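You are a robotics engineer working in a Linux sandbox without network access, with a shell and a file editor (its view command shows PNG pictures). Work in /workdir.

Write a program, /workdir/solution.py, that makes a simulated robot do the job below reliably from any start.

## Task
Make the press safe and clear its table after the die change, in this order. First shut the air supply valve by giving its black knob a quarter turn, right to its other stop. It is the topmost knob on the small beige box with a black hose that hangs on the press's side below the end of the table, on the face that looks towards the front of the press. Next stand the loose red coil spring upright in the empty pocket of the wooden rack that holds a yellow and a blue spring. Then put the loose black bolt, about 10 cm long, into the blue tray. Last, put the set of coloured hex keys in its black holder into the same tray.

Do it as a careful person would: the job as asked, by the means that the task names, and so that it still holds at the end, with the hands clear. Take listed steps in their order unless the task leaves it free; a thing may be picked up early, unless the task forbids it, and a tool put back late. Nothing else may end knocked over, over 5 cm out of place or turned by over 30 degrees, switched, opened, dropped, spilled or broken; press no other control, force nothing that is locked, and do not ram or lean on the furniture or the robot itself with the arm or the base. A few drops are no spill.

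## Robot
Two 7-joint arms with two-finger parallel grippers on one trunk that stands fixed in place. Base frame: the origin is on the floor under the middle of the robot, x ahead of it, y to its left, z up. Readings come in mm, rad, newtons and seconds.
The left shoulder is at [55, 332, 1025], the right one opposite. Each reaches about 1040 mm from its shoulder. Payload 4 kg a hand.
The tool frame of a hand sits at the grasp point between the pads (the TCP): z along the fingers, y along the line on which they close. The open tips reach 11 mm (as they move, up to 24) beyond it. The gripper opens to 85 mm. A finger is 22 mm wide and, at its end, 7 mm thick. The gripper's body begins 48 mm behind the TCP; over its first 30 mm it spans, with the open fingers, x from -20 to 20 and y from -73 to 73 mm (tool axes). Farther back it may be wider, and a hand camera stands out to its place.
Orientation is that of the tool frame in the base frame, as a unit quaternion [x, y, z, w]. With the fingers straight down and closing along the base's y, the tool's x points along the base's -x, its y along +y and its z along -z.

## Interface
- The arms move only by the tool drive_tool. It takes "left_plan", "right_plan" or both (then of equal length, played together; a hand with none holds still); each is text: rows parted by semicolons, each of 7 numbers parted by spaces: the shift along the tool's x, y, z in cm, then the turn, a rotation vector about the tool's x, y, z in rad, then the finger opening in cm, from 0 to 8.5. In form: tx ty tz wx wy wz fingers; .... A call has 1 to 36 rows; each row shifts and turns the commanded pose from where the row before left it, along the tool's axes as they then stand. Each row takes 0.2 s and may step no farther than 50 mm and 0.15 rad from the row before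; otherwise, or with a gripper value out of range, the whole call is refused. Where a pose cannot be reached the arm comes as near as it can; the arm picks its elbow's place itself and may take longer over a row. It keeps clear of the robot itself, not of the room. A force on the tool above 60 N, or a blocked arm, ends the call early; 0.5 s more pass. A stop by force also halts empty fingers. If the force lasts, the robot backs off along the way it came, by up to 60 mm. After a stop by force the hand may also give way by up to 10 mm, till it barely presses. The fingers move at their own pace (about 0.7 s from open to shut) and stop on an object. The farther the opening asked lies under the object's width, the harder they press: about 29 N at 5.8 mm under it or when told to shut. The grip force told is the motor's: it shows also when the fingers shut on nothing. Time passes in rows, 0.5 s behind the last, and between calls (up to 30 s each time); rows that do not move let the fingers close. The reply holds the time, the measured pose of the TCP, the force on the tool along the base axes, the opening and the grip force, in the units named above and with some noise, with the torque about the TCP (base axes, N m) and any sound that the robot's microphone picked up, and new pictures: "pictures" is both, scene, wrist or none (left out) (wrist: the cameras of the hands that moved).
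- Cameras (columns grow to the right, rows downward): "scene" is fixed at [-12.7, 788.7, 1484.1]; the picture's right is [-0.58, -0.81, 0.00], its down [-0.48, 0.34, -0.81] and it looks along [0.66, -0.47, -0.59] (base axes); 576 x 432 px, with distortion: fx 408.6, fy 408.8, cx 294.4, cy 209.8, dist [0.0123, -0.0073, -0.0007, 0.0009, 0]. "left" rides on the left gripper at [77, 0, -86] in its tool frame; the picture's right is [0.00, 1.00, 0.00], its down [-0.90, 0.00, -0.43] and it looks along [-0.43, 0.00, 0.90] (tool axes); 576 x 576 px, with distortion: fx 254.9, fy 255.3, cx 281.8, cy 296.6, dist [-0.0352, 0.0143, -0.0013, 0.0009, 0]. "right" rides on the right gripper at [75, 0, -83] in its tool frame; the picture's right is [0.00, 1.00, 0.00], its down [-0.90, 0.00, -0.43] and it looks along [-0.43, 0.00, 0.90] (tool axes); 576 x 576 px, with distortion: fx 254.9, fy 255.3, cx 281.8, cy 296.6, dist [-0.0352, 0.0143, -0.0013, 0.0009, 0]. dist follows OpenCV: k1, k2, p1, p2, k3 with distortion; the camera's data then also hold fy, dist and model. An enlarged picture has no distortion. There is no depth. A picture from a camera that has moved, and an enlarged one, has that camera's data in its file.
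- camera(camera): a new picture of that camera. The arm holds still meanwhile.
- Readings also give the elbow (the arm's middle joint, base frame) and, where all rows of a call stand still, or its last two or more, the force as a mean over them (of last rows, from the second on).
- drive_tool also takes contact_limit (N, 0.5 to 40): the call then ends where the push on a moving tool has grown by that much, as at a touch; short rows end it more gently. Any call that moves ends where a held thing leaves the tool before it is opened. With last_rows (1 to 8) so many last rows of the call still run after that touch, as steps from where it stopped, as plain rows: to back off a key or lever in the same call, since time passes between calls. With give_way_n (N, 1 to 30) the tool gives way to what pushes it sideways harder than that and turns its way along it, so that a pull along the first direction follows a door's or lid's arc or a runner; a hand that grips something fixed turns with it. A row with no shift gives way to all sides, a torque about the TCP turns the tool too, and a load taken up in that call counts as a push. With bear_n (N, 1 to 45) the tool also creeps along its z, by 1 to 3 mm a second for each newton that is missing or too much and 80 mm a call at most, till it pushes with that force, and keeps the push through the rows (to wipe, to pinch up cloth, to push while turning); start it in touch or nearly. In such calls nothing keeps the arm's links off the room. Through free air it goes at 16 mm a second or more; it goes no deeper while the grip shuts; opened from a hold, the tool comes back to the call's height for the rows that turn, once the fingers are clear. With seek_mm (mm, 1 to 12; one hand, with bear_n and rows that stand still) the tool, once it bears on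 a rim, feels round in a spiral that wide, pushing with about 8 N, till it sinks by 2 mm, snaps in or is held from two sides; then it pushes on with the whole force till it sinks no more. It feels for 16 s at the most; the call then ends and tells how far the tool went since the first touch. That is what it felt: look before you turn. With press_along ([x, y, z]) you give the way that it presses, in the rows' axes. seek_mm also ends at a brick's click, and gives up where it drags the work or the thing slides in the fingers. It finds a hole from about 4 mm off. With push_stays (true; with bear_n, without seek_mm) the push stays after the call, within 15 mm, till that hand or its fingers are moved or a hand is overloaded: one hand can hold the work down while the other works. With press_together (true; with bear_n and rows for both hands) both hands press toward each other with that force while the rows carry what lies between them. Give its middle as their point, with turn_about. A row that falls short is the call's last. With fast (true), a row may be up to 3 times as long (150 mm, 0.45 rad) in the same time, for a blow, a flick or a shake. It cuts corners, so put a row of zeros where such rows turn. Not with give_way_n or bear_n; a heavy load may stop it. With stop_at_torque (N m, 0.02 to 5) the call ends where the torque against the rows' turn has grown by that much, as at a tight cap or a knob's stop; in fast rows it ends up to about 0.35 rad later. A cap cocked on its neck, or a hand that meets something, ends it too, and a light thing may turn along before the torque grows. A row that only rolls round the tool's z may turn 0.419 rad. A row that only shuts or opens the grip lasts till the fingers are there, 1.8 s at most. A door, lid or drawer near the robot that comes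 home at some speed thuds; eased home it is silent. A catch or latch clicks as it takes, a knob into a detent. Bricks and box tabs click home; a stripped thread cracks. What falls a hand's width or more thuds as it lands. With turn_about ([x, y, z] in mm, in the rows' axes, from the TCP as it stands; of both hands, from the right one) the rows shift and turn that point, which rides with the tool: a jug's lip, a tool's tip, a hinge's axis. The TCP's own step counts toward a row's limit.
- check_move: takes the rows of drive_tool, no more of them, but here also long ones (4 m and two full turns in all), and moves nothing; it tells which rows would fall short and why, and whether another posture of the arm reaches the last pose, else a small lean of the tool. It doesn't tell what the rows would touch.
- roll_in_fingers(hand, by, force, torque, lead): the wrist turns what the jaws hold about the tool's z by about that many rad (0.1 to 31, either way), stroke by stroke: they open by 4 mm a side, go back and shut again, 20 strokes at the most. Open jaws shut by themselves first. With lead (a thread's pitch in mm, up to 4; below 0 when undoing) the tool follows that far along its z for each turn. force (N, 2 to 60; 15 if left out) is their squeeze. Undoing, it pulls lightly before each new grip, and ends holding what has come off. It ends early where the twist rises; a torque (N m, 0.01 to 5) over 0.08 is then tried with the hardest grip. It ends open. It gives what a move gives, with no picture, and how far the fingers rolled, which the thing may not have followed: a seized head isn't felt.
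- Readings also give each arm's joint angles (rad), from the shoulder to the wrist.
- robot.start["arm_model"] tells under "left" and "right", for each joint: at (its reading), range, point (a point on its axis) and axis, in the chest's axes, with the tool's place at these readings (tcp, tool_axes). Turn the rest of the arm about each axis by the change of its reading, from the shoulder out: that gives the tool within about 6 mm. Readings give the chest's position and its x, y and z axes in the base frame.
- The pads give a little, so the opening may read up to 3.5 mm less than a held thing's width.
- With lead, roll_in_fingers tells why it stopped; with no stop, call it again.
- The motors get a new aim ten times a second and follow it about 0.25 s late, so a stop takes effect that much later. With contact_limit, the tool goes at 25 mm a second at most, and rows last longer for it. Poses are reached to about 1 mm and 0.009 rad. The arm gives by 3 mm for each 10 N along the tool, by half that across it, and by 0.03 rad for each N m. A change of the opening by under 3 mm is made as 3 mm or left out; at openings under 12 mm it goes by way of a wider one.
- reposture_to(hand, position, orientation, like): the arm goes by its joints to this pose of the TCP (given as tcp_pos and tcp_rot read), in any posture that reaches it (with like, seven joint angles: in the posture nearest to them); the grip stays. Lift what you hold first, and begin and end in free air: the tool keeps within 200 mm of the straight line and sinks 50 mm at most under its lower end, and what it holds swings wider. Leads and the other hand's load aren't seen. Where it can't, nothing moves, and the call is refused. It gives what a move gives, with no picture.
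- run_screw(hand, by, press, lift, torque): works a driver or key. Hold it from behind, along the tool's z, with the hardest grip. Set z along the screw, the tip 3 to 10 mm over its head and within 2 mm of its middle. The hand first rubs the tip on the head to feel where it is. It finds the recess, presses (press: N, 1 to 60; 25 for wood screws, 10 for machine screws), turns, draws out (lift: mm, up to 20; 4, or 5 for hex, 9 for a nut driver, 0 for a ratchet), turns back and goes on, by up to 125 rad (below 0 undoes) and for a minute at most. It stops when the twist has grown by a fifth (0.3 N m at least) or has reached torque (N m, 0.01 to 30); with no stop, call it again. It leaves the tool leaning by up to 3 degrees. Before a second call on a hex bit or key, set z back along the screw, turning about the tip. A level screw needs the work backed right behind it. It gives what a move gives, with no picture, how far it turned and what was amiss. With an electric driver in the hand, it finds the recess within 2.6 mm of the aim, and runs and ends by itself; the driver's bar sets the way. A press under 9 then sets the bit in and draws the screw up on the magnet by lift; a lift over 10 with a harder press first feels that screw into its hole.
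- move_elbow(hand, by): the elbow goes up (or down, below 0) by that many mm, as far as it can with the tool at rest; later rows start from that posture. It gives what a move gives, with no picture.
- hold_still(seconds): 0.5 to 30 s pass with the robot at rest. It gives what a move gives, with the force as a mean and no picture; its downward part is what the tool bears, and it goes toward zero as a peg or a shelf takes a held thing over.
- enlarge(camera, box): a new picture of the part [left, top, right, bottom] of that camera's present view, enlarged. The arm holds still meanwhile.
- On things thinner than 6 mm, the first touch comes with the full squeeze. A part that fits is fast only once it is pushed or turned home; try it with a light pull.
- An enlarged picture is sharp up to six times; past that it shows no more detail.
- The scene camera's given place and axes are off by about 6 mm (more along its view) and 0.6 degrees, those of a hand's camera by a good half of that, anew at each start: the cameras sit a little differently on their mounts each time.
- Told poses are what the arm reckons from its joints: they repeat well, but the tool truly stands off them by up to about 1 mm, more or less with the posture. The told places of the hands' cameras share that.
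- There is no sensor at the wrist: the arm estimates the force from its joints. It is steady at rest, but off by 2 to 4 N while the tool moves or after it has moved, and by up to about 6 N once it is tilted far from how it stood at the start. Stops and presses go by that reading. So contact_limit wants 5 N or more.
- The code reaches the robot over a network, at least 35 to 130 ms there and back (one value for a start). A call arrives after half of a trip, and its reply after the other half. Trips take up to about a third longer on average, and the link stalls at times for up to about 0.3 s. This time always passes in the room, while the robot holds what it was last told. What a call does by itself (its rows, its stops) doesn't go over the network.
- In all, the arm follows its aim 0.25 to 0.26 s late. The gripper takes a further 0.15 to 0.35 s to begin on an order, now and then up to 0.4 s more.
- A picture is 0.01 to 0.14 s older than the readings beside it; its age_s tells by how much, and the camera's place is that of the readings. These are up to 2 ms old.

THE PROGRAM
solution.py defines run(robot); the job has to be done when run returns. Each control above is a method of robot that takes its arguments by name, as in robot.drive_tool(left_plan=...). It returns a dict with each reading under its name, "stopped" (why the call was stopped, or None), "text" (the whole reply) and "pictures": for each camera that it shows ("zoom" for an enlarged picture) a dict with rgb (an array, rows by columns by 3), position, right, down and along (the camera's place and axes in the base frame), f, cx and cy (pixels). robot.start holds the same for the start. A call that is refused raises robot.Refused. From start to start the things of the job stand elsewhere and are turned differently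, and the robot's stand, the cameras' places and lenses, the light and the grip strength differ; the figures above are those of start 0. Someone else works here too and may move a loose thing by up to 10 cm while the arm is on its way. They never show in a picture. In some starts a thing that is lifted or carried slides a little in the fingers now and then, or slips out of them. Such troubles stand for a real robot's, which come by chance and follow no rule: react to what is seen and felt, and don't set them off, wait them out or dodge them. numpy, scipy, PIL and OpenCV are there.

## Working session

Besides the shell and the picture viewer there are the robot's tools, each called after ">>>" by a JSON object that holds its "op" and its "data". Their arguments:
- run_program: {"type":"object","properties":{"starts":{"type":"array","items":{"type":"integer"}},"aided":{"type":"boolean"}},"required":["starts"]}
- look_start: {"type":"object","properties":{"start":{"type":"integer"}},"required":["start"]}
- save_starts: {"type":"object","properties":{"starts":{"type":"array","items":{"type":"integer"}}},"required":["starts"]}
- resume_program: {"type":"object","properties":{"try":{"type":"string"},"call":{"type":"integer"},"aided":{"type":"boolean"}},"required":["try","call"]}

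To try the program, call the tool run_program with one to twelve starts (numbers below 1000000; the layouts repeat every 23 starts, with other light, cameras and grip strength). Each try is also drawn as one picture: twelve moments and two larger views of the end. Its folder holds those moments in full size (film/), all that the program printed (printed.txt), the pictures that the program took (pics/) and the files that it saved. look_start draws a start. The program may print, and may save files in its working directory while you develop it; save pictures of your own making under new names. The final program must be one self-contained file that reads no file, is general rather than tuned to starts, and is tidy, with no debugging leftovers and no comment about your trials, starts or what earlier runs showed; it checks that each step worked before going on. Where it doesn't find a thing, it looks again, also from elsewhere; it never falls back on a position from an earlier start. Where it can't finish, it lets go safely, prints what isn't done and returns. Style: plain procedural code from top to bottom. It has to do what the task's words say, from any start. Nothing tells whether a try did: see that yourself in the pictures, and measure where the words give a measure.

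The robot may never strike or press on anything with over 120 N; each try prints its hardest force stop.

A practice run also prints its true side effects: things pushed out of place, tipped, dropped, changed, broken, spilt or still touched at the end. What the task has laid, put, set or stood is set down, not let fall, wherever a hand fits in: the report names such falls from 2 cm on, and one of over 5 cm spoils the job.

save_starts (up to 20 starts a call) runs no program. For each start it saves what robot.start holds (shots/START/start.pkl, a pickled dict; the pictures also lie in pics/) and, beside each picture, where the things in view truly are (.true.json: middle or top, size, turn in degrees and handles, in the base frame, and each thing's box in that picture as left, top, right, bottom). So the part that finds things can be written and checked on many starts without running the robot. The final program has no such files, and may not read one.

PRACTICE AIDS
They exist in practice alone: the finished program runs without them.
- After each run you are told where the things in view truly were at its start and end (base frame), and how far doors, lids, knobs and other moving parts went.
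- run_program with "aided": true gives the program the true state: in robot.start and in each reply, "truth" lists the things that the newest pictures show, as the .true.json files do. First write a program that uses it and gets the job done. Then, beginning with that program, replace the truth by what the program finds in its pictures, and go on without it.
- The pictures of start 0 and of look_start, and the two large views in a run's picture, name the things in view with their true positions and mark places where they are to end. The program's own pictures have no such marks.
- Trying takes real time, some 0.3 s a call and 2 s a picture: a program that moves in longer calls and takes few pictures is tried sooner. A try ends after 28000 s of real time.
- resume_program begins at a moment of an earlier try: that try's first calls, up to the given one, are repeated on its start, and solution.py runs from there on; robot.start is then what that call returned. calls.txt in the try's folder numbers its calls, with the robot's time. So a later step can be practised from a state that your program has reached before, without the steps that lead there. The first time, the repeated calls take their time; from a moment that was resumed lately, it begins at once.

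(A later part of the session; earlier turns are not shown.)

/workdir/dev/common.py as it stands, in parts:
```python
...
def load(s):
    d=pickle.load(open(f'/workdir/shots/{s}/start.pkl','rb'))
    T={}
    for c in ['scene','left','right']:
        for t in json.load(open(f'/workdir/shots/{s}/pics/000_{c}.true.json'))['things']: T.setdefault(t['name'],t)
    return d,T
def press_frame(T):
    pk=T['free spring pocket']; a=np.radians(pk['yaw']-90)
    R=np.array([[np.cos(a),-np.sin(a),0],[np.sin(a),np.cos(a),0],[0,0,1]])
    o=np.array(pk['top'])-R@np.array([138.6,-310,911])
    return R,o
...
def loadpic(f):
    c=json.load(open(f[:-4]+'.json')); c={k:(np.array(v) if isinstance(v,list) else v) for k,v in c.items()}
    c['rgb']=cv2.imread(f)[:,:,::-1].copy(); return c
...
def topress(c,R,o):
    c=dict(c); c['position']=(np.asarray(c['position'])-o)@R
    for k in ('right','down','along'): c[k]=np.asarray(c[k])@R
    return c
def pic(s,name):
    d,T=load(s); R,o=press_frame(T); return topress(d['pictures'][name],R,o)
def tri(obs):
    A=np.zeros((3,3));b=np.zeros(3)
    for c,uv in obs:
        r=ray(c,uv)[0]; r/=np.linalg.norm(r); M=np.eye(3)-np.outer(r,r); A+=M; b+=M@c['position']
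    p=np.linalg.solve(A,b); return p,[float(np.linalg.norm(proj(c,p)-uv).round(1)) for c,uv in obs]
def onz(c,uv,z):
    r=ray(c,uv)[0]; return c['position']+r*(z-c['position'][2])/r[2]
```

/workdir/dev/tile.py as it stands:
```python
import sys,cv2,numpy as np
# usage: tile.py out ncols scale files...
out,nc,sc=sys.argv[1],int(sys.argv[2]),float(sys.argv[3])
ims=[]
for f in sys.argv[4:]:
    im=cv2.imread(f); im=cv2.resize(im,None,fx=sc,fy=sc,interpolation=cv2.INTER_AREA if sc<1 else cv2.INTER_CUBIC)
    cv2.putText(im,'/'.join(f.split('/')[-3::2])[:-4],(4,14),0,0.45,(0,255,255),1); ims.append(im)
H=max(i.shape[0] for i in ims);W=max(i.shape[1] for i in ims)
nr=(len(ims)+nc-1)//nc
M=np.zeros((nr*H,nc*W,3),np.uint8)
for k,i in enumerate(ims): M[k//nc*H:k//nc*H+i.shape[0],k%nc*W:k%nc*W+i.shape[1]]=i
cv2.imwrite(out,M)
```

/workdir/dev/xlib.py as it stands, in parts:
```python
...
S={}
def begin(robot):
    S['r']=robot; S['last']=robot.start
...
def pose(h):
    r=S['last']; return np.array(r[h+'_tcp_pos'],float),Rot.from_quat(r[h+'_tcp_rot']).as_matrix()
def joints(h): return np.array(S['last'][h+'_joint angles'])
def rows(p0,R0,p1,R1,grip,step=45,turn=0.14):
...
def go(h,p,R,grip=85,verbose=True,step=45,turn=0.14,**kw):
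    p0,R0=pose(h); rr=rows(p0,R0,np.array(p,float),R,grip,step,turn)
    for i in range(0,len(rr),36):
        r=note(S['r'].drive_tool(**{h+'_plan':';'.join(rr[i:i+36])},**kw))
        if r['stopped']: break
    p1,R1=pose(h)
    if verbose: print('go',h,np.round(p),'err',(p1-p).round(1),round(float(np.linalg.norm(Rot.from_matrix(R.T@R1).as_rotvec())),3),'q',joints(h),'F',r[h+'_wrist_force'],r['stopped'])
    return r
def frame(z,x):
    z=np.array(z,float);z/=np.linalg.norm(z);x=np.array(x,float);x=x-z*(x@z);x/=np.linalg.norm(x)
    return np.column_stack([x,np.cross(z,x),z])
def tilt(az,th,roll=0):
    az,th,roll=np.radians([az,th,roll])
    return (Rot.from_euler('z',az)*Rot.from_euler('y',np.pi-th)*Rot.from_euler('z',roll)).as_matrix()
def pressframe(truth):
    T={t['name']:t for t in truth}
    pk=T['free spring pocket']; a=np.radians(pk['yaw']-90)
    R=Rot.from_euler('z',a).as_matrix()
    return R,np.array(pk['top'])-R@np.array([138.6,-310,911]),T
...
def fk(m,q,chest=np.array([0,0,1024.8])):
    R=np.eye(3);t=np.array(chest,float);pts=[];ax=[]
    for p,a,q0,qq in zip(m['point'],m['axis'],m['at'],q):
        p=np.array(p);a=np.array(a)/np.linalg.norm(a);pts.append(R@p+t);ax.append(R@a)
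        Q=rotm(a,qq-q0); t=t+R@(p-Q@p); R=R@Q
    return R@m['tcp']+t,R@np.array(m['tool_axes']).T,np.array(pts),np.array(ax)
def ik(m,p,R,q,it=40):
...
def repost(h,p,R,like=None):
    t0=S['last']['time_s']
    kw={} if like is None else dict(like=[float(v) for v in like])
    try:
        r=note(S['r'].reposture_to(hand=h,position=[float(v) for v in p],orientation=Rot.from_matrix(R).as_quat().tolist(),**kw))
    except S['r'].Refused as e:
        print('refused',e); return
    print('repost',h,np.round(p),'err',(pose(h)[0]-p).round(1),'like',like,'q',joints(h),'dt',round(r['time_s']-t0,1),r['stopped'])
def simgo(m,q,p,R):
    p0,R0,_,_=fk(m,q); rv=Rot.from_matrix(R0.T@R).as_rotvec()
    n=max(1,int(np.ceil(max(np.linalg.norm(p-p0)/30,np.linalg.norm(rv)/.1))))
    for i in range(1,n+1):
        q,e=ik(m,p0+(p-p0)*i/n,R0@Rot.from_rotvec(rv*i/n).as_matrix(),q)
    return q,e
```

```bash
cd /workdir/dev; cat >> xlib.py <<'E'
def postures(h,p,R,swivels):
    """all analytic solutions (n,7) for the idealised arm"""
    s=1 if h=='left' else -1
    Sh=np.array([60,330*s,1024.8]); W=p-309.5*R[:,2]; d=np.linalg.norm(W-Sh); a,b=420.7,314.4
    if d>a+b-1: return np.zeros((0,7)),[]
    e=(W-Sh)/d; up=np.array([0,0,1.])-e*e[2]; up/=np.linalg.norm(up); side=np.cross(e,up)
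    ca=(a*a+d*d-b*b)/(2*a*d); out=[]; tags=[]
    for sw in swivels:
        u=ca*e+np.sqrt(1-ca*ca)*(np.cos(sw)*up+np.sin(sw)*side); f=(W-Sh-a*u)/b
        n=np.cross(u,f); q4=np.arctan2(np.linalg.norm(n),u@f); n/=np.linalg.norm(n)
        U=np.column_stack([np.cross(n,u),n,u]); F=np.column_stack([np.cross(n,f),n,f])
        e1=Rot.from_matrix(U).as_euler('ZYZ'); e2=Rot.from_matrix(F.T@R@np.diag([-1,-1,1])).as_euler('ZYZ')
        for i in (0,1):
            for j in (0,1):
                A=e1 if i==0 else np.array([e1[0]+np.pi,-e1[1],e1[2]+np.pi]); B=e2 if j==0 else np.array([e2[0]+np.pi,-e2[1],e2[2]+np.pi])
                q=np.array([-s*A[0],A[1],s*A[2],q4,s*B[0],B[1],s*B[2]]); out.append((q+np.pi)%(2*np.pi)-np.pi); tags.append((round(sw,2),i,j))
    return np.array(out),tags
E
cat > t3.py <<'E'
from common import *
from xlib import *
for s in (1,11,9,0,21):
    d,T=load(s); Rp,o=press_frame(T); m=d['arm_model']['left']; lo,hi=np.array(m['range']).T
    z=np.array([0.28,-0.94,-0.18]); 
    print(s,((np.array([60,330,1025])-o)@Rp).round())
    P=[(np.array([0,15,533])-150*z,frame(z,[-1,0,1])),(np.array([0,15,533]),frame(z,[-1,0,1])),(np.array([0,15,533]),frame(z,[0,0,1])),(np.array([0,15,533]),frame(z,[1,0,.8]))]
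    sol=[postures('left',Rp@p+o,Rp@R,np.arange(-1.2,1.21,0.4)) for p,R in P]
    Q=np.array([a for a,b in sol]); mg=np.minimum(Q-lo,hi-Q).min((0,2)); jump=np.abs(np.diff(Q,axis=0)).max((0,2))
    for k in np.argsort(-mg)[:7]:
        if jump[k]>2 or mg[k]<0.03: continue
        _,_,pts,_=fk(m,Q[1,k]);print(sol[0][1][k],round(mg[k],2),Q[1,k].round(2),Q[3,k].round(2),'elbow',((pts[3]-o)@Rp).round())
E
python3 t3.py
```

```text
1 [-566.  380. 1025.]
(np.float64(0.0), 0, 1) 0.31 [ 0.15  1.89  0.    0.97  1.19 -1.28  0.54] [ 0.15  1.89  0.    0.97  1.19 -1.28 -1.11] elbow [-171.  325.  891.]
(np.float64(-0.4), 0, 1) 0.28 [-0.01  1.92 -0.31  0.97  1.51 -1.07  0.59] [-0.01  1.92 -0.31  0.97  1.51 -1.07 -1.06] elbow [-170.  391.  883.]
(np.float64(0.4), 0, 1) 0.28 [ 0.32  1.92  0.31  0.97  0.87 -1.46  0.43] [ 0.32  1.92  0.31  0.97  0.87 -1.46 -1.22] elbow [-189.  262.  880.]
(np.float64(-0.8), 0, 1) 0.21 [-0.17  1.99 -0.62  0.97  1.87 -0.86  0.56] [-0.17  1.99 -0.62  0.97  1.87 -0.86 -1.09] elbow [-187.  450.  857.]
(np.float64(0.8), 0, 1) 0.19 [ 0.47  1.99  0.62  0.97  0.54 -1.6   0.27] [ 0.47  1.99  0.62  0.97  0.54 -1.6  -1.39] elbow [-222.  213.  850.]
11 [-616.  430. 1025.]
(np.float64(0.0), 0, 1) 0.23 [ 0.23  1.97  0.    0.66  1.2  -1.16  0.31] [ 0.23  1.97  0.    0.66  1.2  -1.16 -1.34] elbow [-237.  347.  862.]
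(np.float64(-0.4), 0, 1) 0.21 [ 0.11  1.99 -0.34  0.66  1.56 -1.02  0.34] [ 0.11  1.99 -0.34  0.66  1.56 -1.02 -1.31] elbow [-232.  393.  857.]
(np.float64(0.4), 0, 1) 0.21 [ 0.35  1.99  0.34  0.66  0.85 -1.29  0.23] [ 0.35  1.99  0.34  0.66  0.85 -1.29 -1.42] elbow [-253.  305.  853.]
(np.float64(-0.8), 0, 1) 0.16 [ 0.01  2.04 -0.68  0.66  1.95 -0.87  0.31] [ 0.01  2.04 -0.68  0.66  1.95 -0.87 -1.34] elbow [-239.  435.  838.]
9 [-515.  480. 1025.]
(np.float64(0.0), 0, 1) 0.32 [ 0.38  1.88  0.    1.07  0.94 -1.27  0.64] [ 0.38  1.88  0.    1.07  0.94 -1.27 -1.01] elbow [-142.  335.  897.]
(np.float64(-0.4), 0, 1) 0.29 [ 0.2   1.91 -0.3   1.07  1.22 -1.07  0.76] [ 0.2   1.91 -0.3   1.07  1.22 -1.07 -0.89] elbow [-124.  405.  889.]
(np.float64(0.4), 0, 1) 0.29 [ 0.56  1.91  0.3   1.07  0.64 -1.43  0.47] [ 0.56  1.91  0.3   1.07  0.64 -1.43 -1.18] elbow [-177.  273.  885.]
(np.float64(-0.8), 0, 1) 0.22 [ 0.04  1.98 -0.61  1.07  1.51 -0.84  0.82] [ 0.04  1.98 -0.61  1.07  1.51 -0.84 -0.83] elbow [-128.  472.  860.]
(np.float64(0.4), 1, 1) 0.19 [-2.58 -1.91 -2.84  1.07  0.64 -1.43  0.47] [-2.58 -1.91 -2.84  1.07  0.64 -1.43 -1.18] elbow [-190.  253.  885.]
0 [-301.  341. 1025.]
(np.float64(0.0), 0, 1) 0.21 [-0.63  1.99  0.    1.72  1.09 -1.65  1.3 ] [-0.63  1.99  0.    1.72  1.09 -1.65 -0.35] elbow [ 80. 285. 854.]
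(np.float64(-0.4), 0, 1) 0.19 [-0.9   2.01 -0.19  1.72  1.29 -1.33  1.43] [-0.9   2.01 -0.19  1.72  1.29 -1.33 -0.22] elbow [ 77. 392. 846.]
(np.float64(-0.8), 1, 1) 0.11 [ 1.96 -2.08  2.77  1.72  1.47 -0.99  1.5 ] [ 1.96 -2.08  2.77  1.72  1.47 -0.99 -0.15] elbow [ 46. 466. 820.]
(np.float64(-0.8), 0, 1) 0.11 [-1.18  2.08 -0.37  1.72  1.47 -0.99  1.5 ] [-1.18  2.08 -0.37  1.72  1.47 -0.99 -0.15] elbow [ 37. 488. 820.]
(np.float64(0.4), 0, 1) 0.11 [-0.35  2.01  0.19  1.72  0.84 -1.93  1.11] [-0.35  2.01  0.19  1.72  0.84 -1.93 -0.55] elbow [ 46. 185. 844.]
21 [-300.  291. 1025.]
(np.float64(0.0), 0, 1) 0.21 [-0.86  1.99  0.    1.72  1.29 -1.53  1.36] [-0.86  1.99  0.    1.72  1.29 -1.53 -0.29] elbow [ 83. 325. 853.]
(np.float64(-0.4), 0, 1) 0.18 [-1.14  2.02 -0.19  1.72  1.49 -1.2   1.42] [-1.14  2.02 -0.19  1.72  1.49 -1.2  -0.23] elbow [ 55. 428. 845.]
(np.float64(0.4), 0, 1) 0.18 [-0.58  2.02  0.19  1.72  1.07 -1.85  1.23] [-0.58  2.02  0.19  1.72  1.07 -1.85 -0.42] elbow [ 73. 219. 843.]
```

```bash
cd /workdir/dev; cat >> xlib.py <<'E'
def hops(h,q1,size=0.9):
    m=S['r'].start['arm_model'][h]; q0=joints(h); n=int(np.ceil(np.abs(q1-q0).max()/size))
    for i in range(1,n+1):
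        q=q0+(q1-q0)*i/n; p,R,_,_=fk(m,q); repost(h,p,R,q.round(3))
E
cat > t3.py <<'E'
from common import *
from xlib import *
for s in (1,0):
    d,T=load(s); Rp,o=press_frame(T); m=d['arm_model']['left']; lo,hi=np.array(m['range']).T
    z=np.array([0.28,-0.94,-0.18]); 
    p,R=Rp@(np.array([0,15,533])-120*z)+o,Rp@frame(z,[-.3,0,1])
    q1=postures('left',p,R,[-0.4])[0][1]; q1,e=ik(m,p,R,q1); print(q1,e)
    q0=np.array(d['left_joint angles'])
    qv=q1.copy(); qv[1]=0.6; qv[3]=1.5; qv[0]-=0.3
    for a,b in((q0,qv),(qv,q1)):
      for t in np.linspace(0,1,7):
        p,R,pts,_=fk(m,a+(b-a)*t); print('tcp',((p-o)@Rp).round(),'wrist',((pts[5]-o)@Rp).round(),'elbow',((pts[3]-o)@Rp).round(),'base tcp',p.round())
E
python3 t3.py
```

```text
[-0.283  1.854 -0.3    1.19   1.702 -1.112  0.168] 0.026921201040404498
tcp [-272.  173. 1166.] wrist [-271.  173. 1476.] elbow [-523.  359. 1443.] base tcp [ 355.  123. 1166.]
tcp [ -79.  229. 1158.] wrist [-210.  209. 1438.] elbow [-489.  355. 1438.] base tcp [ 548.  179. 1158.]
tcp [  72.  299. 1194.] wrist [-158.  262. 1397.] elbow [-453.  365. 1430.] base tcp [ 699.  249. 1194.]
tcp [ 167.  343. 1235.] wrist [-118.  329. 1355.] elbow [-420.  387. 1419.] base tcp [ 793.  293. 1235.]
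tcp [ 203.  351. 1247.] wrist [ -94.  407. 1312.] elbow [-394.  421. 1406.] base tcp [ 829.  301. 1247.]
tcp [ 177.  340. 1219.] wrist [ -89.  490. 1268.] elbow [-377.  464. 1391.] base tcp [ 804.  290. 1219.]
tcp [  88.  336. 1172.] wrist [-103.  574. 1223.] elbow [-373.  515. 1373.] base tcp [ 714.  286. 1172.]
tcp [  88.  336. 1172.] wrist [-103.  574. 1223.] elbow [-373.  515. 1373.] base tcp [ 714.  286. 1172.]
tcp [ 116.  322. 1077.] wrist [ -58.  572. 1129.] elbow [-308.  539. 1317.] base tcp [ 742.  272. 1077.]
tcp [128. 296. 974.] wrist [ -30.  558. 1026.] elbow [-253.  551. 1247.] base tcp [754. 246. 974.]
tcp [120. 262. 866.] wrist [-20. 532. 918.] elbow [-210.  551. 1168.] base tcp [747. 212. 866.]
tcp [ 92. 220. 757.] wrist [-32. 499. 810.] elbow [-182.  541. 1083.] base tcp [718. 170. 757.]
tcp [ 40. 174. 652.] wrist [-65. 460. 706.] elbow [-172.  523.  996.] base tcp [667. 124. 652.]
tcp [-34. 128. 555.] wrist [-120.  420.  611.] elbow [-180.  499.  909.] base tcp [593.  78. 555.]
[-1.484  2.002 -0.182  1.816  1.755 -1.002  0.922] 0.014194227723315743
tcp [-124.  233. 1225.] wrist [-124.  233. 1534.] elbow [-411.  306. 1429.] base tcp [ 261.  378. 1225.]
tcp [  63.  370. 1228.] wrist [ -46.  304. 1509.] elbow [-353.  322. 1442.] base tcp [ 297.  607. 1228.]
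tcp [ 193.  530. 1265.] wrist [  12.  388. 1471.] elbow [-299.  349. 1446.] base tcp [ 275.  812. 1265.]
tcp [ 278.  649. 1304.] wrist [  48.  478. 1421.] elbow [-252.  388. 1440.] base tcp [ 251.  957. 1304.]
tcp [ 335.  701. 1301.] wrist [  61.  569. 1361.] elbow [-215.  435. 1426.] base tcp [ 255. 1034. 1301.]
tcp [ 353.  693. 1231.] wrist [  51.  656. 1292.] elbow [-190.  488. 1403.] base tcp [ 273. 1041. 1231.]
tcp [ 301.  646. 1120.] wrist [  20.  733. 1217.] elbow [-177.  543. 1373.] base tcp [ 269.  971. 1120.]
tcp [ 301.  646. 1120.] wrist [  20.  733. 1217.] elbow [-177.  543. 1373.] base tcp [ 269.  971. 1120.]
tcp [307. 605. 966.] wrist [  50.  732. 1084.] elbow [-124.  597. 1308.] base tcp [303. 946. 966.]
tcp [286. 534. 826.] wrist [ 60. 702. 954.] elbow [ -76.  633. 1229.] base tcp [339. 881. 826.]
tcp [238. 441. 709.] wrist [ 47. 649. 835.] elbow [ -37.  649. 1138.] base tcp [371. 781. 709.]
tcp [165. 336. 623.] wrist [ 11. 579. 735.] elbow [ -11.  646. 1041.] base tcp [393. 655. 623.]
tcp [ 72. 228. 570.] wrist [-46. 500. 659.] elbow [ -2. 626. 943.] base tcp [403. 514. 570.]
tcp [-34. 128. 555.] wrist [-120.  420.  610.] elbow [-11. 592. 850.] base tcp [400. 368. 555.]
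```

```bash
cd /workdir/dev; cat > x2.py <<'E'
def run(robot):
    begin(robot)
    Rp,o,T=pressframe(robot.start['truth'])
    def P(h,p,z,x,**kw): return go(h,Rp@np.array(p,float)+o,Rp@frame(z,x),**kw)
    P('left',[-250,300,1200],[0,0,-1],[0,-1,0])
    P('left',[-250,350,1200],[0.3,0.3,-1],[1,-1,0])
    P('left',[-200,450,1150],[0.8,0.7,-0.6],[1,1,1],pictures='wrist')
    P('left',[-50,300,1200],[0.3,1,-0.5],[0,1,1],pictures='wrist')
    P('left',[-100,300,1150],[0.6,-0.2,-1],[1,0,0],pictures='wrist')
    P('left',[100,100,1200],[1,-0.2,-0.5],[1,0,1],pictures='wrist')
    P('left',[250,100,1150],[1,-0.2,-0.7],[1,0,1],pictures='wrist')
    robot.enlarge(camera='left',box=[30,100,330,400])
    P('left',[-100,300,1200],[0.6,-0.2,-1],[1,0,0])
    P('right',[-200,-150,1200],[0,0,-1],[0,-1,0])
    P('right',[-150,-200,1200],[0.5,0,-1],[1,0,0])
    P('right',[100,-250,1150],[1,0,-0.9],[1,0,0],pictures='wrist')
    P('right',[250,-200,1120],[1,0,-0.7],[1,0,0],pictures='wrist')
    for x in range(370,440,10):
        p0,R0=pose('right'); p=Rp@np.array([x,-280,1050.])+o; R=Rp@tilt(0,60,180)
        r=robot.check_move(right_plan=';'.join(rows(p0,R0,p,R,85)))
        print(x,round(np.linalg.norm(p-309.5*R[:,2]-[60,-330,1024.8]),1),r['text'])
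    for x in (350,380,390,395,400,405):
        P('right',[x,-280,1050.],[.866,0,-.5],[1,0,0])
E
cat xlib.py x2.py > ../solution.py
```

```text
(no output)
```

>>> {"op": "run_program", "data": {"starts": [1], "aided": true}}

```text
start 1: the program ran to its end; ended at 35 s after 26 calls; force stops 0; side effects: none; picture: runs/005_start1/film.png
truly, at the start (base frame, mm): air supply valve middle [626.0, -36.0, 533.0], turned to 45.0 degrees (shut -45.0, open 45.0); die spring middle [885.0, -282.0, 945.0], turned 160.0 degrees; free spring pocket top [765.0, -360.0, 911.0], turned 90.0 degrees; short slot bolt middle [693.0, -98.0, 950.0], turned 54.0 degrees; parts tray middle [983.0, 76.0, 937.0], turned -79.0 degrees; hex key set middle [950.0, -166.0, 914.0], turned -72.0 degrees
truly, at the end (base frame, mm): air supply valve middle [626.0, -36.0, 533.0], turned to 45.0 degrees (shut -45.0, open 45.0); die spring middle [885.0, -282.0, 945.0], turned 160.0 degrees; free spring pocket top [765.0, -360.0, 911.0], turned 90.0 degrees; short slot bolt middle [693.0, -98.0, 950.0], turned 54.0 degrees; parts tray middle [983.0, 76.0, 937.0], turned -79.0 degrees; hex key set middle [950.0, -166.0, 914.0], turned -72.0 degrees
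truly, parts that move: air supply valve turns from -45 (shut) to 45 (open) degrees: 45 at the start, 45 to 45 on the way, 45 at the end
ht hand would fall short: row 1, 2, 3, 4, 5, 6, 7, 8, 9, 10, 11, 12, 13, 14, 15 (row 1: joint 6, 7 at its end (1 is at the shoulder); short by 37.0 mm and 0.14 rad; another posture of the arm reaches the last pose)
380 701.8 right hand would fall short: row 1, 2, 3, 4, 5, 6, 7, 8, 9, 10, 11, 12, 13, 14, 15 (row 1: joint 6, 7 at its end (1 is at the shoulder); short by 38.0 mm and 0.14 rad; another posture of the arm reaches the last pose)
390 711.5 right hand would fall short: row 1, 2, 3, 4, 5, 6, 7, 8, 9, 10, 11, 12, 13, 14, 15 (row 1: joint 6, 7 at its end (1 is at the shoulder); short by 39.0 mm and 0.14 rad; another posture of the arm reaches the last pose)
400 721.2 right hand would fall short: row 1, 2, 3, 4, 5, 6, 7, 8, 9, 10, 11, 12, 13, 14, 15 (row 1: joint 6, 7 at its end (1 is at the shoulder); short by 39.0 mm and 0.14 rad; another posture of the arm reaches the last pose)
410 730.9 right hand would fall short: row 1, 2, 3, 4, 5, 6, 7, 8, 9, 10, 11, 12, 13, 14, 15 (row 1: joint 6, 7 at its end (1 is at the shoulder); short by 40.0 mm and 0.14 rad; another posture of the arm reaches the last pose)
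420 740.6 right hand would fall short: row 1, 2, 3, 4, 5, 6, 7, 8, 9, 10, 11, 12, 13, 14, 15 (row 1: joint 6, 7 at its end (1 is at the shoulder); short by 40.0 mm and 0.14 rad; no clear posture reaches the last pose from here; it does with the tool turned by [0.0, -0.524, 0.0] rad about the base axes)
430 750.3 right hand would fall short: row 1, 2, 3, 4, 5, 6, 7, 8, 9, 10, 11, 12, 13, 14, 15 (row 1: joint 6, 7 at its end (1 is at the shoulder); short by 41.0 mm and 0.14 rad; no clear posture reaches the last pose from here)
go right [ 976. -330. 1050.] err [-575.1  141.3  141.4] 2.191 q [-0.398  0.698 -1.909  1.22   0.771  2.054  3.06 ] F [-1.2, 0.4, -1.0] None
go right [1006. -330. 1050.] err [-603.8  140.3  139.8] 2.184 q [-0.407  0.702 -1.918  1.23   0.777  2.046  3.067] F [-1.3, -0.2, -0.3] None
go right [1016. -330. 1050.] err [-612.   141.3  137.9] 2.184 q [-0.403  0.705 -1.915  1.232  0.782  2.042  3.068] F [-0.8, 0.6, -0.2] None
go right [1021. -330. 1050.] err [-614.9  140.   136.8] 2.171 q [-0.396  0.717 -1.932  1.239  0.806  2.053  3.063] F [-0.7, 1.3, -0.5] None
go right [1026. -330. 1050.] err [-618.5  140.8  135.3] 2.171 q [-0.393  0.719 -1.929  1.239  0.808  2.049  3.063] F [-0.4, 2.1, -0.4] None
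go right [1031. -330. 1050.] err [-621.9  140.   133.3] 2.163 q [-0.403  0.723 -1.937  1.253  0.815  2.04   3.07 ] F [-1.7, 0.7, -0.6] None
```

```bash
cd /workdir; head -12 runs/005_start1/printed.txt | cut -c1-200; python3 dev/tile.py dev/t.png 3 1 $(ls runs/005_start1/pics/*{left,zoom}.png | grep -v 000_)
```

```text
go left [ 376.  250. 1200.] err [-0.1  0.1 -0.3] 0.002 q [ 0.389  0.04   0.157  1.326 -0.007  1.775  1.337] F [0.1, -2.3, -2.1] None
go left [ 376.  300. 1200.] err [ 0.7 -0.4  0.3] 0.003 q [ 0.426 -0.126 -0.026  1.559  0.374  1.567  0.363] F [0.5, -0.4, -2.4] None
go left [ 426.  400. 1150.] err [-0.4  0.3  0.5] 0.0 q [-0.387 -0.29  -0.7    2.204  1.028  0.836 -1.728] F [-0.2, -0.4, -3.1] None
go left [ 576.  250. 1200.] err [-1.   0.3 -1.7] 0.008 q [ 0.456  0.667 -0.456  1.042  1.293  2.03  -2.126] F [0.2, 0.5, -3.8] None
go left [ 526.  250. 1150.] err [1.4 0.2 0.2] 0.006 q [-0.321  0.007 -0.405  1.676 -0.157  0.909 -0.077] F [0.4, -0.1, -2.0] None
go left [ 726.   50. 1200.] err [ 0.3 -0.1 -0.2] 0.003 q [ 0.417  0.374 -0.148  1.463  1.054  0.398 -1.276] F [1.0, -0.1, -3.2] None
go left [ 876.   50. 1150.] err [-0.6  0.1  0. ] 0.003 q [ 0.237  0.815 -0.422  0.775  0.735  0.7   -0.67 ] F [0.7, 0.5, -3.4] None
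go left [ 526.  250. 1200.] err [ 0.6 -0.6 -0.4] 0.003 q [-0.6    0.014 -0.689  1.511 -0.136  1.072 -0.106] F [1.1, -1.0, -1.8] None
go right [ 426. -200. 1200.] err [-27.7  11.5  -4. ] 0.484 q [-0.405  0.682 -1.892  1.203  0.744  2.053  3.061] F [-1.5, 1.8, -0.6] None
go right [ 476. -250. 1200.] err [-77.9  61.7  -5.3] 2.08 q [-0.405  0.684 -1.894  1.206  0.745  2.051  3.067] F [-2.0, 1.2, -1.2] None
go right [ 726. -300. 1150.] err [-327.9  110.7   43.8] 2.15 q [-0.417  0.682 -1.902  1.22   0.747  2.04   3.065] F [-1.9, 1.3, -0.5] None
go right [ 876. -250. 1120.] err [-477.    61.1   72.6] 2.174 q [-0.414  0.688 -1.902  1.22   0.75   2.04   3.072] F [-1.1, 0.9, -0.5] None
```

View /workdir/dev/t.png

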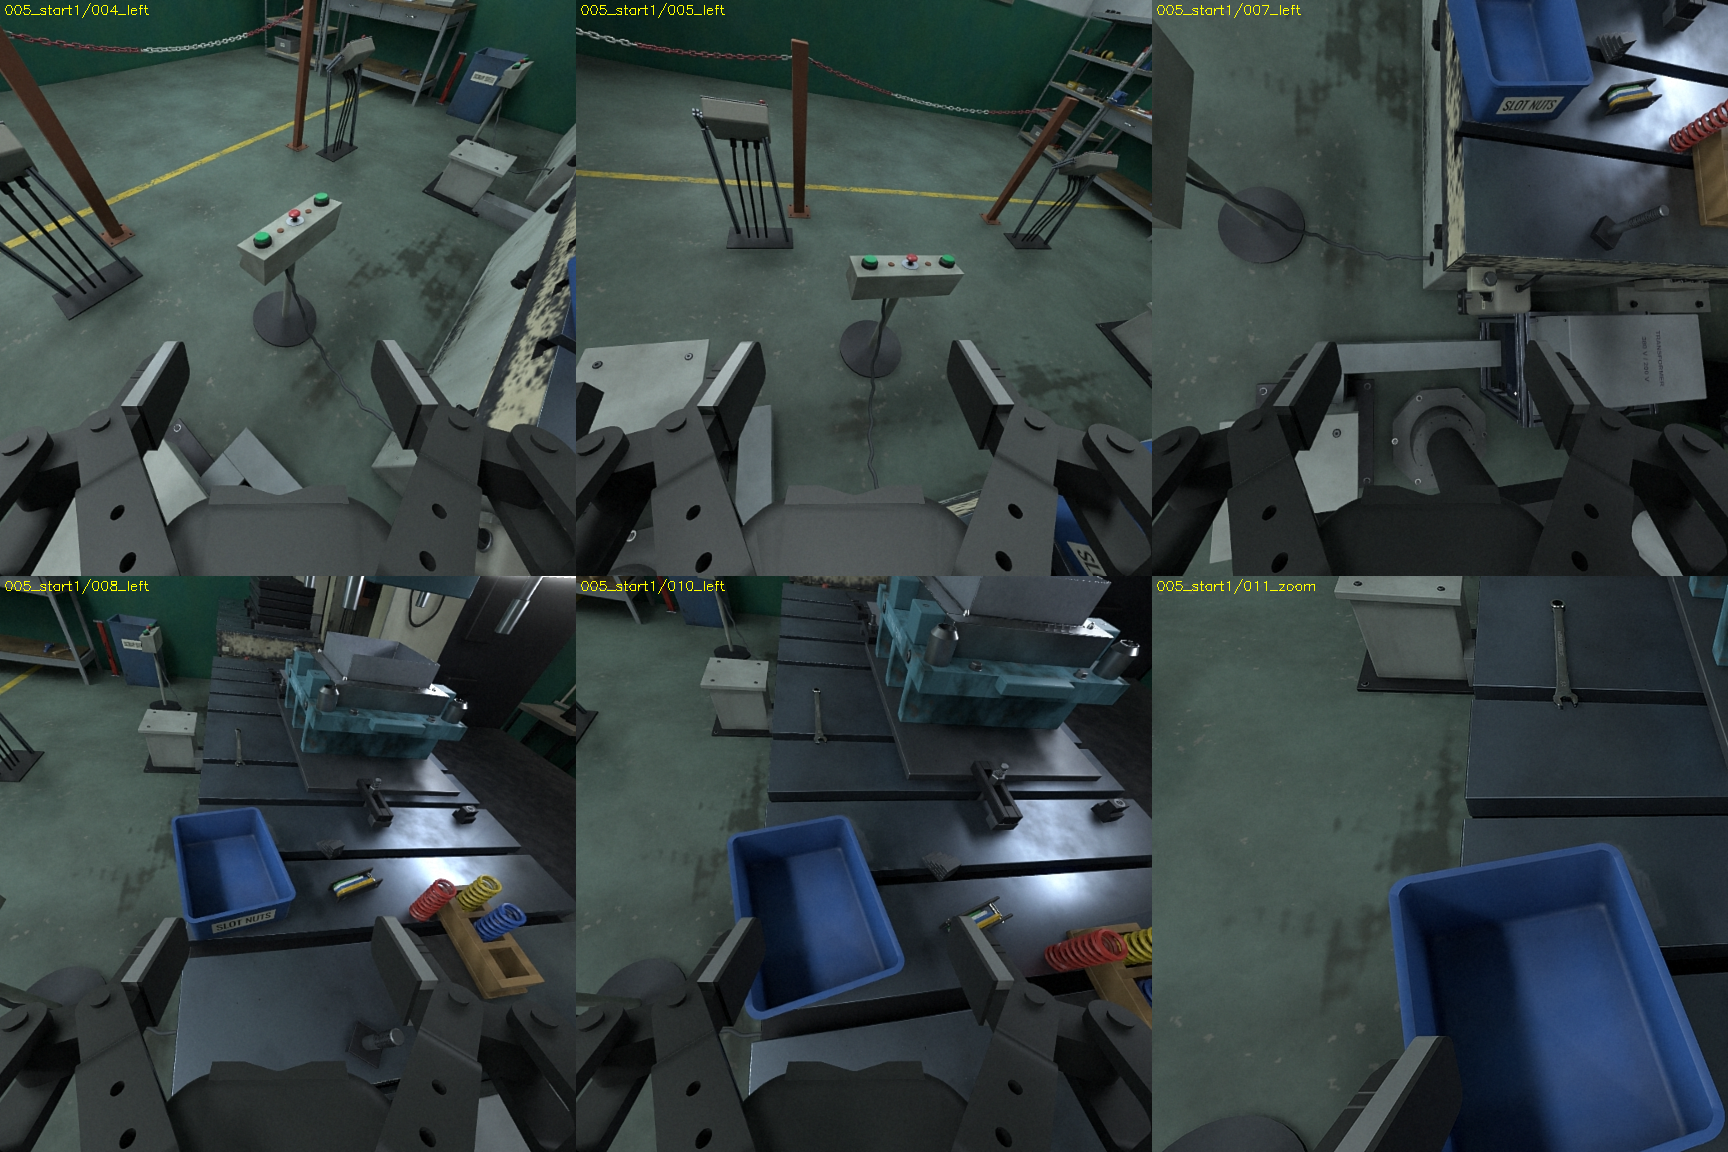

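```bash
cd /workdir/dev; cat > t1.py <<'E'
from common import *
np.set_printoptions(precision=0,suppress=True)
d,T=load(1);R,o=press_frame(T)
A,B,C,D,E=[topress(loadpic(f'../runs/005_start1/pics/{n:03d}_left.png'),R,o) for n in (4,5,7,8,10)]
print('g1',tri([(A,(262,237)),(B,(294,260))]),'red',tri([(A,(294,213)),(B,(335,258))]),'g2',tri([(A,(321,198)),(B,(371,259))]))
print('box corner low',tri([(A,(265,286)),(B,(277,299))]))
print('clamp bolt',tri([(D,(381,781-576)),(E,(1001-576,766-576))]))
print('die corner',tri([(D,(466,724-576)),(E,(1136-576,684-576))]),tri([(D,(330,687-576)),(E,(944-576,628-576))]),tri([(D,(461,704-576)),(E,(1129-576,645-576))]))
print('punch',tri([(D,(503,630-576)),(pic(0,'scene'),(0,0))]) if 0 else '')
print('rack top corners',onz(D,(487,998-576),950),onz(D,(543,981-576),950))
print('step',onz(C,(1600-1152,58),900),onz(C,(1637-1152,47),900),onz(E,(940-576,880-576),900),onz(E,(920-576,862-576),900),onz(E,(961-576,864-576),900))
print('press corner',onz(C,(1424-1152,289),0),'bracket',onz(C,(1490-1152,276),841))
print('plate',onz(E,(910-576,780-576),900),onz(E,(1098-576,781-576),900))
E
python3 t1.py
```

```text
g1 (array([208., 885., 692.]), [0.2, 0.2]) red (array([367., 886., 701.]), [0.5, 0.4]) g2 (array([524., 886., 693.]), [0.3, 0.3])
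box corner low (array([158., 821., 543.]), [1.0, 0.9])
clamp bolt (array([ 661., -296.,  936.]), [1.2, 1.6])
die corner (array([ 688., -477., 1094.]), [1.2, 2.1]) (array([ 855., -149., 1096.]), [0.4, 0.6]) (array([ 817., -541., 1105.]), [0.8, 1.5])
punch 
rack top corners [  93. -234.  950.] [ 105. -348.  950.]
step [417. -72. 900.] [ 459. -160.  900.] [404. -88. 900.] [442. -61. 900.] [ 434. -137.  900.]
press corner [ 80. 119.   0.] bracket [  2. 136. 841.]
plate [649. -90. 900.] [ 657. -591.  900.]
```

```bash
cd /workdir/dev; cat > t3.py <<'E'
from common import *
from xlib import *
d,T=load(1); Rp,o=press_frame(T); m=d['arm_model']['left']
L=[([-250,300,1200],[0,0,-1],[0,-1,0]),([-250,350,1200],[0.3,0.3,-1],[1,-1,0]),([-200,450,1150],[0.8,0.7,-0.6],[1,1,1]),([-50,300,1200],[0.3,1,-0.5],[0,1,1]),([-100,300,1150],[0.6,-0.2,-1],[1,0,0]),([100,100,1200],[1,-0.2,-0.5],[1,0,1]),([250,100,1150],[1,-0.2,-0.7],[1,0,1]),([-100,300,1200],[0.6,-0.2,-1],[1,0,0])]
Q=[np.array(l.split('q [')[1].split(']')[0].split(),float) for l in open('../runs/005_start1/printed.txt') if l.startswith('go left')]
q=np.array(d['left_joint angles'])
for (p,z,x),qt in zip(L,Q):
    qs,e=simgo(m,q,Rp@p+o,Rp@frame(z,x)); print(qs,qt,round(e,1),(fk(m,qt)[0]-Rp@p-o).round(1)); q=qt
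E
python3 t3.py
```

```text
[ 0.414  0.04   0.182  1.326 -0.007  1.777  1.337] [ 0.389  0.04   0.157  1.326 -0.007  1.775  1.337] 0.1 [ 0.3  0.4 -0.2]
[ 0.437 -0.126 -0.018  1.56   0.376  1.571  0.357] [ 0.426 -0.126 -0.026  1.559  0.374  1.567  0.363] 0.0 [ 1.1 -0.4  0.4]
[-0.114 -0.242 -0.523  2.208  1.094  0.939 -1.804] [-0.387 -0.29  -0.7    2.204  1.028  0.836 -1.728] 0.0 [-0.2 -0.   0.6]
[ 0.438  0.672 -0.499  1.041  1.321  2.042 -2.132] [ 0.456  0.667 -0.456  1.042  1.293  2.03  -2.126] 0.6 [-1.1  0.3 -1.7]
[-0.516  0.014 -0.604  1.668 -0.148  0.916 -0.083] [-0.321  0.007 -0.405  1.676 -0.157  0.909 -0.077] 0.0 [ 1.2  0.4 -0.1]
[ 0.426  0.371 -0.134  1.463  1.043  0.394 -1.27 ] [ 0.417  0.374 -0.148  1.463  1.054  0.398 -1.276] 0.0 [ 0.  -0.7 -1.2]
[ 0.232  0.82  -0.441  0.77   0.751  0.706 -0.675] [ 0.237  0.815 -0.422  0.775  0.735  0.7   -0.67 ] 0.0 [-0.4  1.2  0.2]
[-0.634  0.014 -0.723  1.51  -0.132  1.074 -0.11 ] [-0.6    0.014 -0.689  1.511 -0.136  1.072 -0.106] 0.0 [ 0.4 -1.  -0.3]
```

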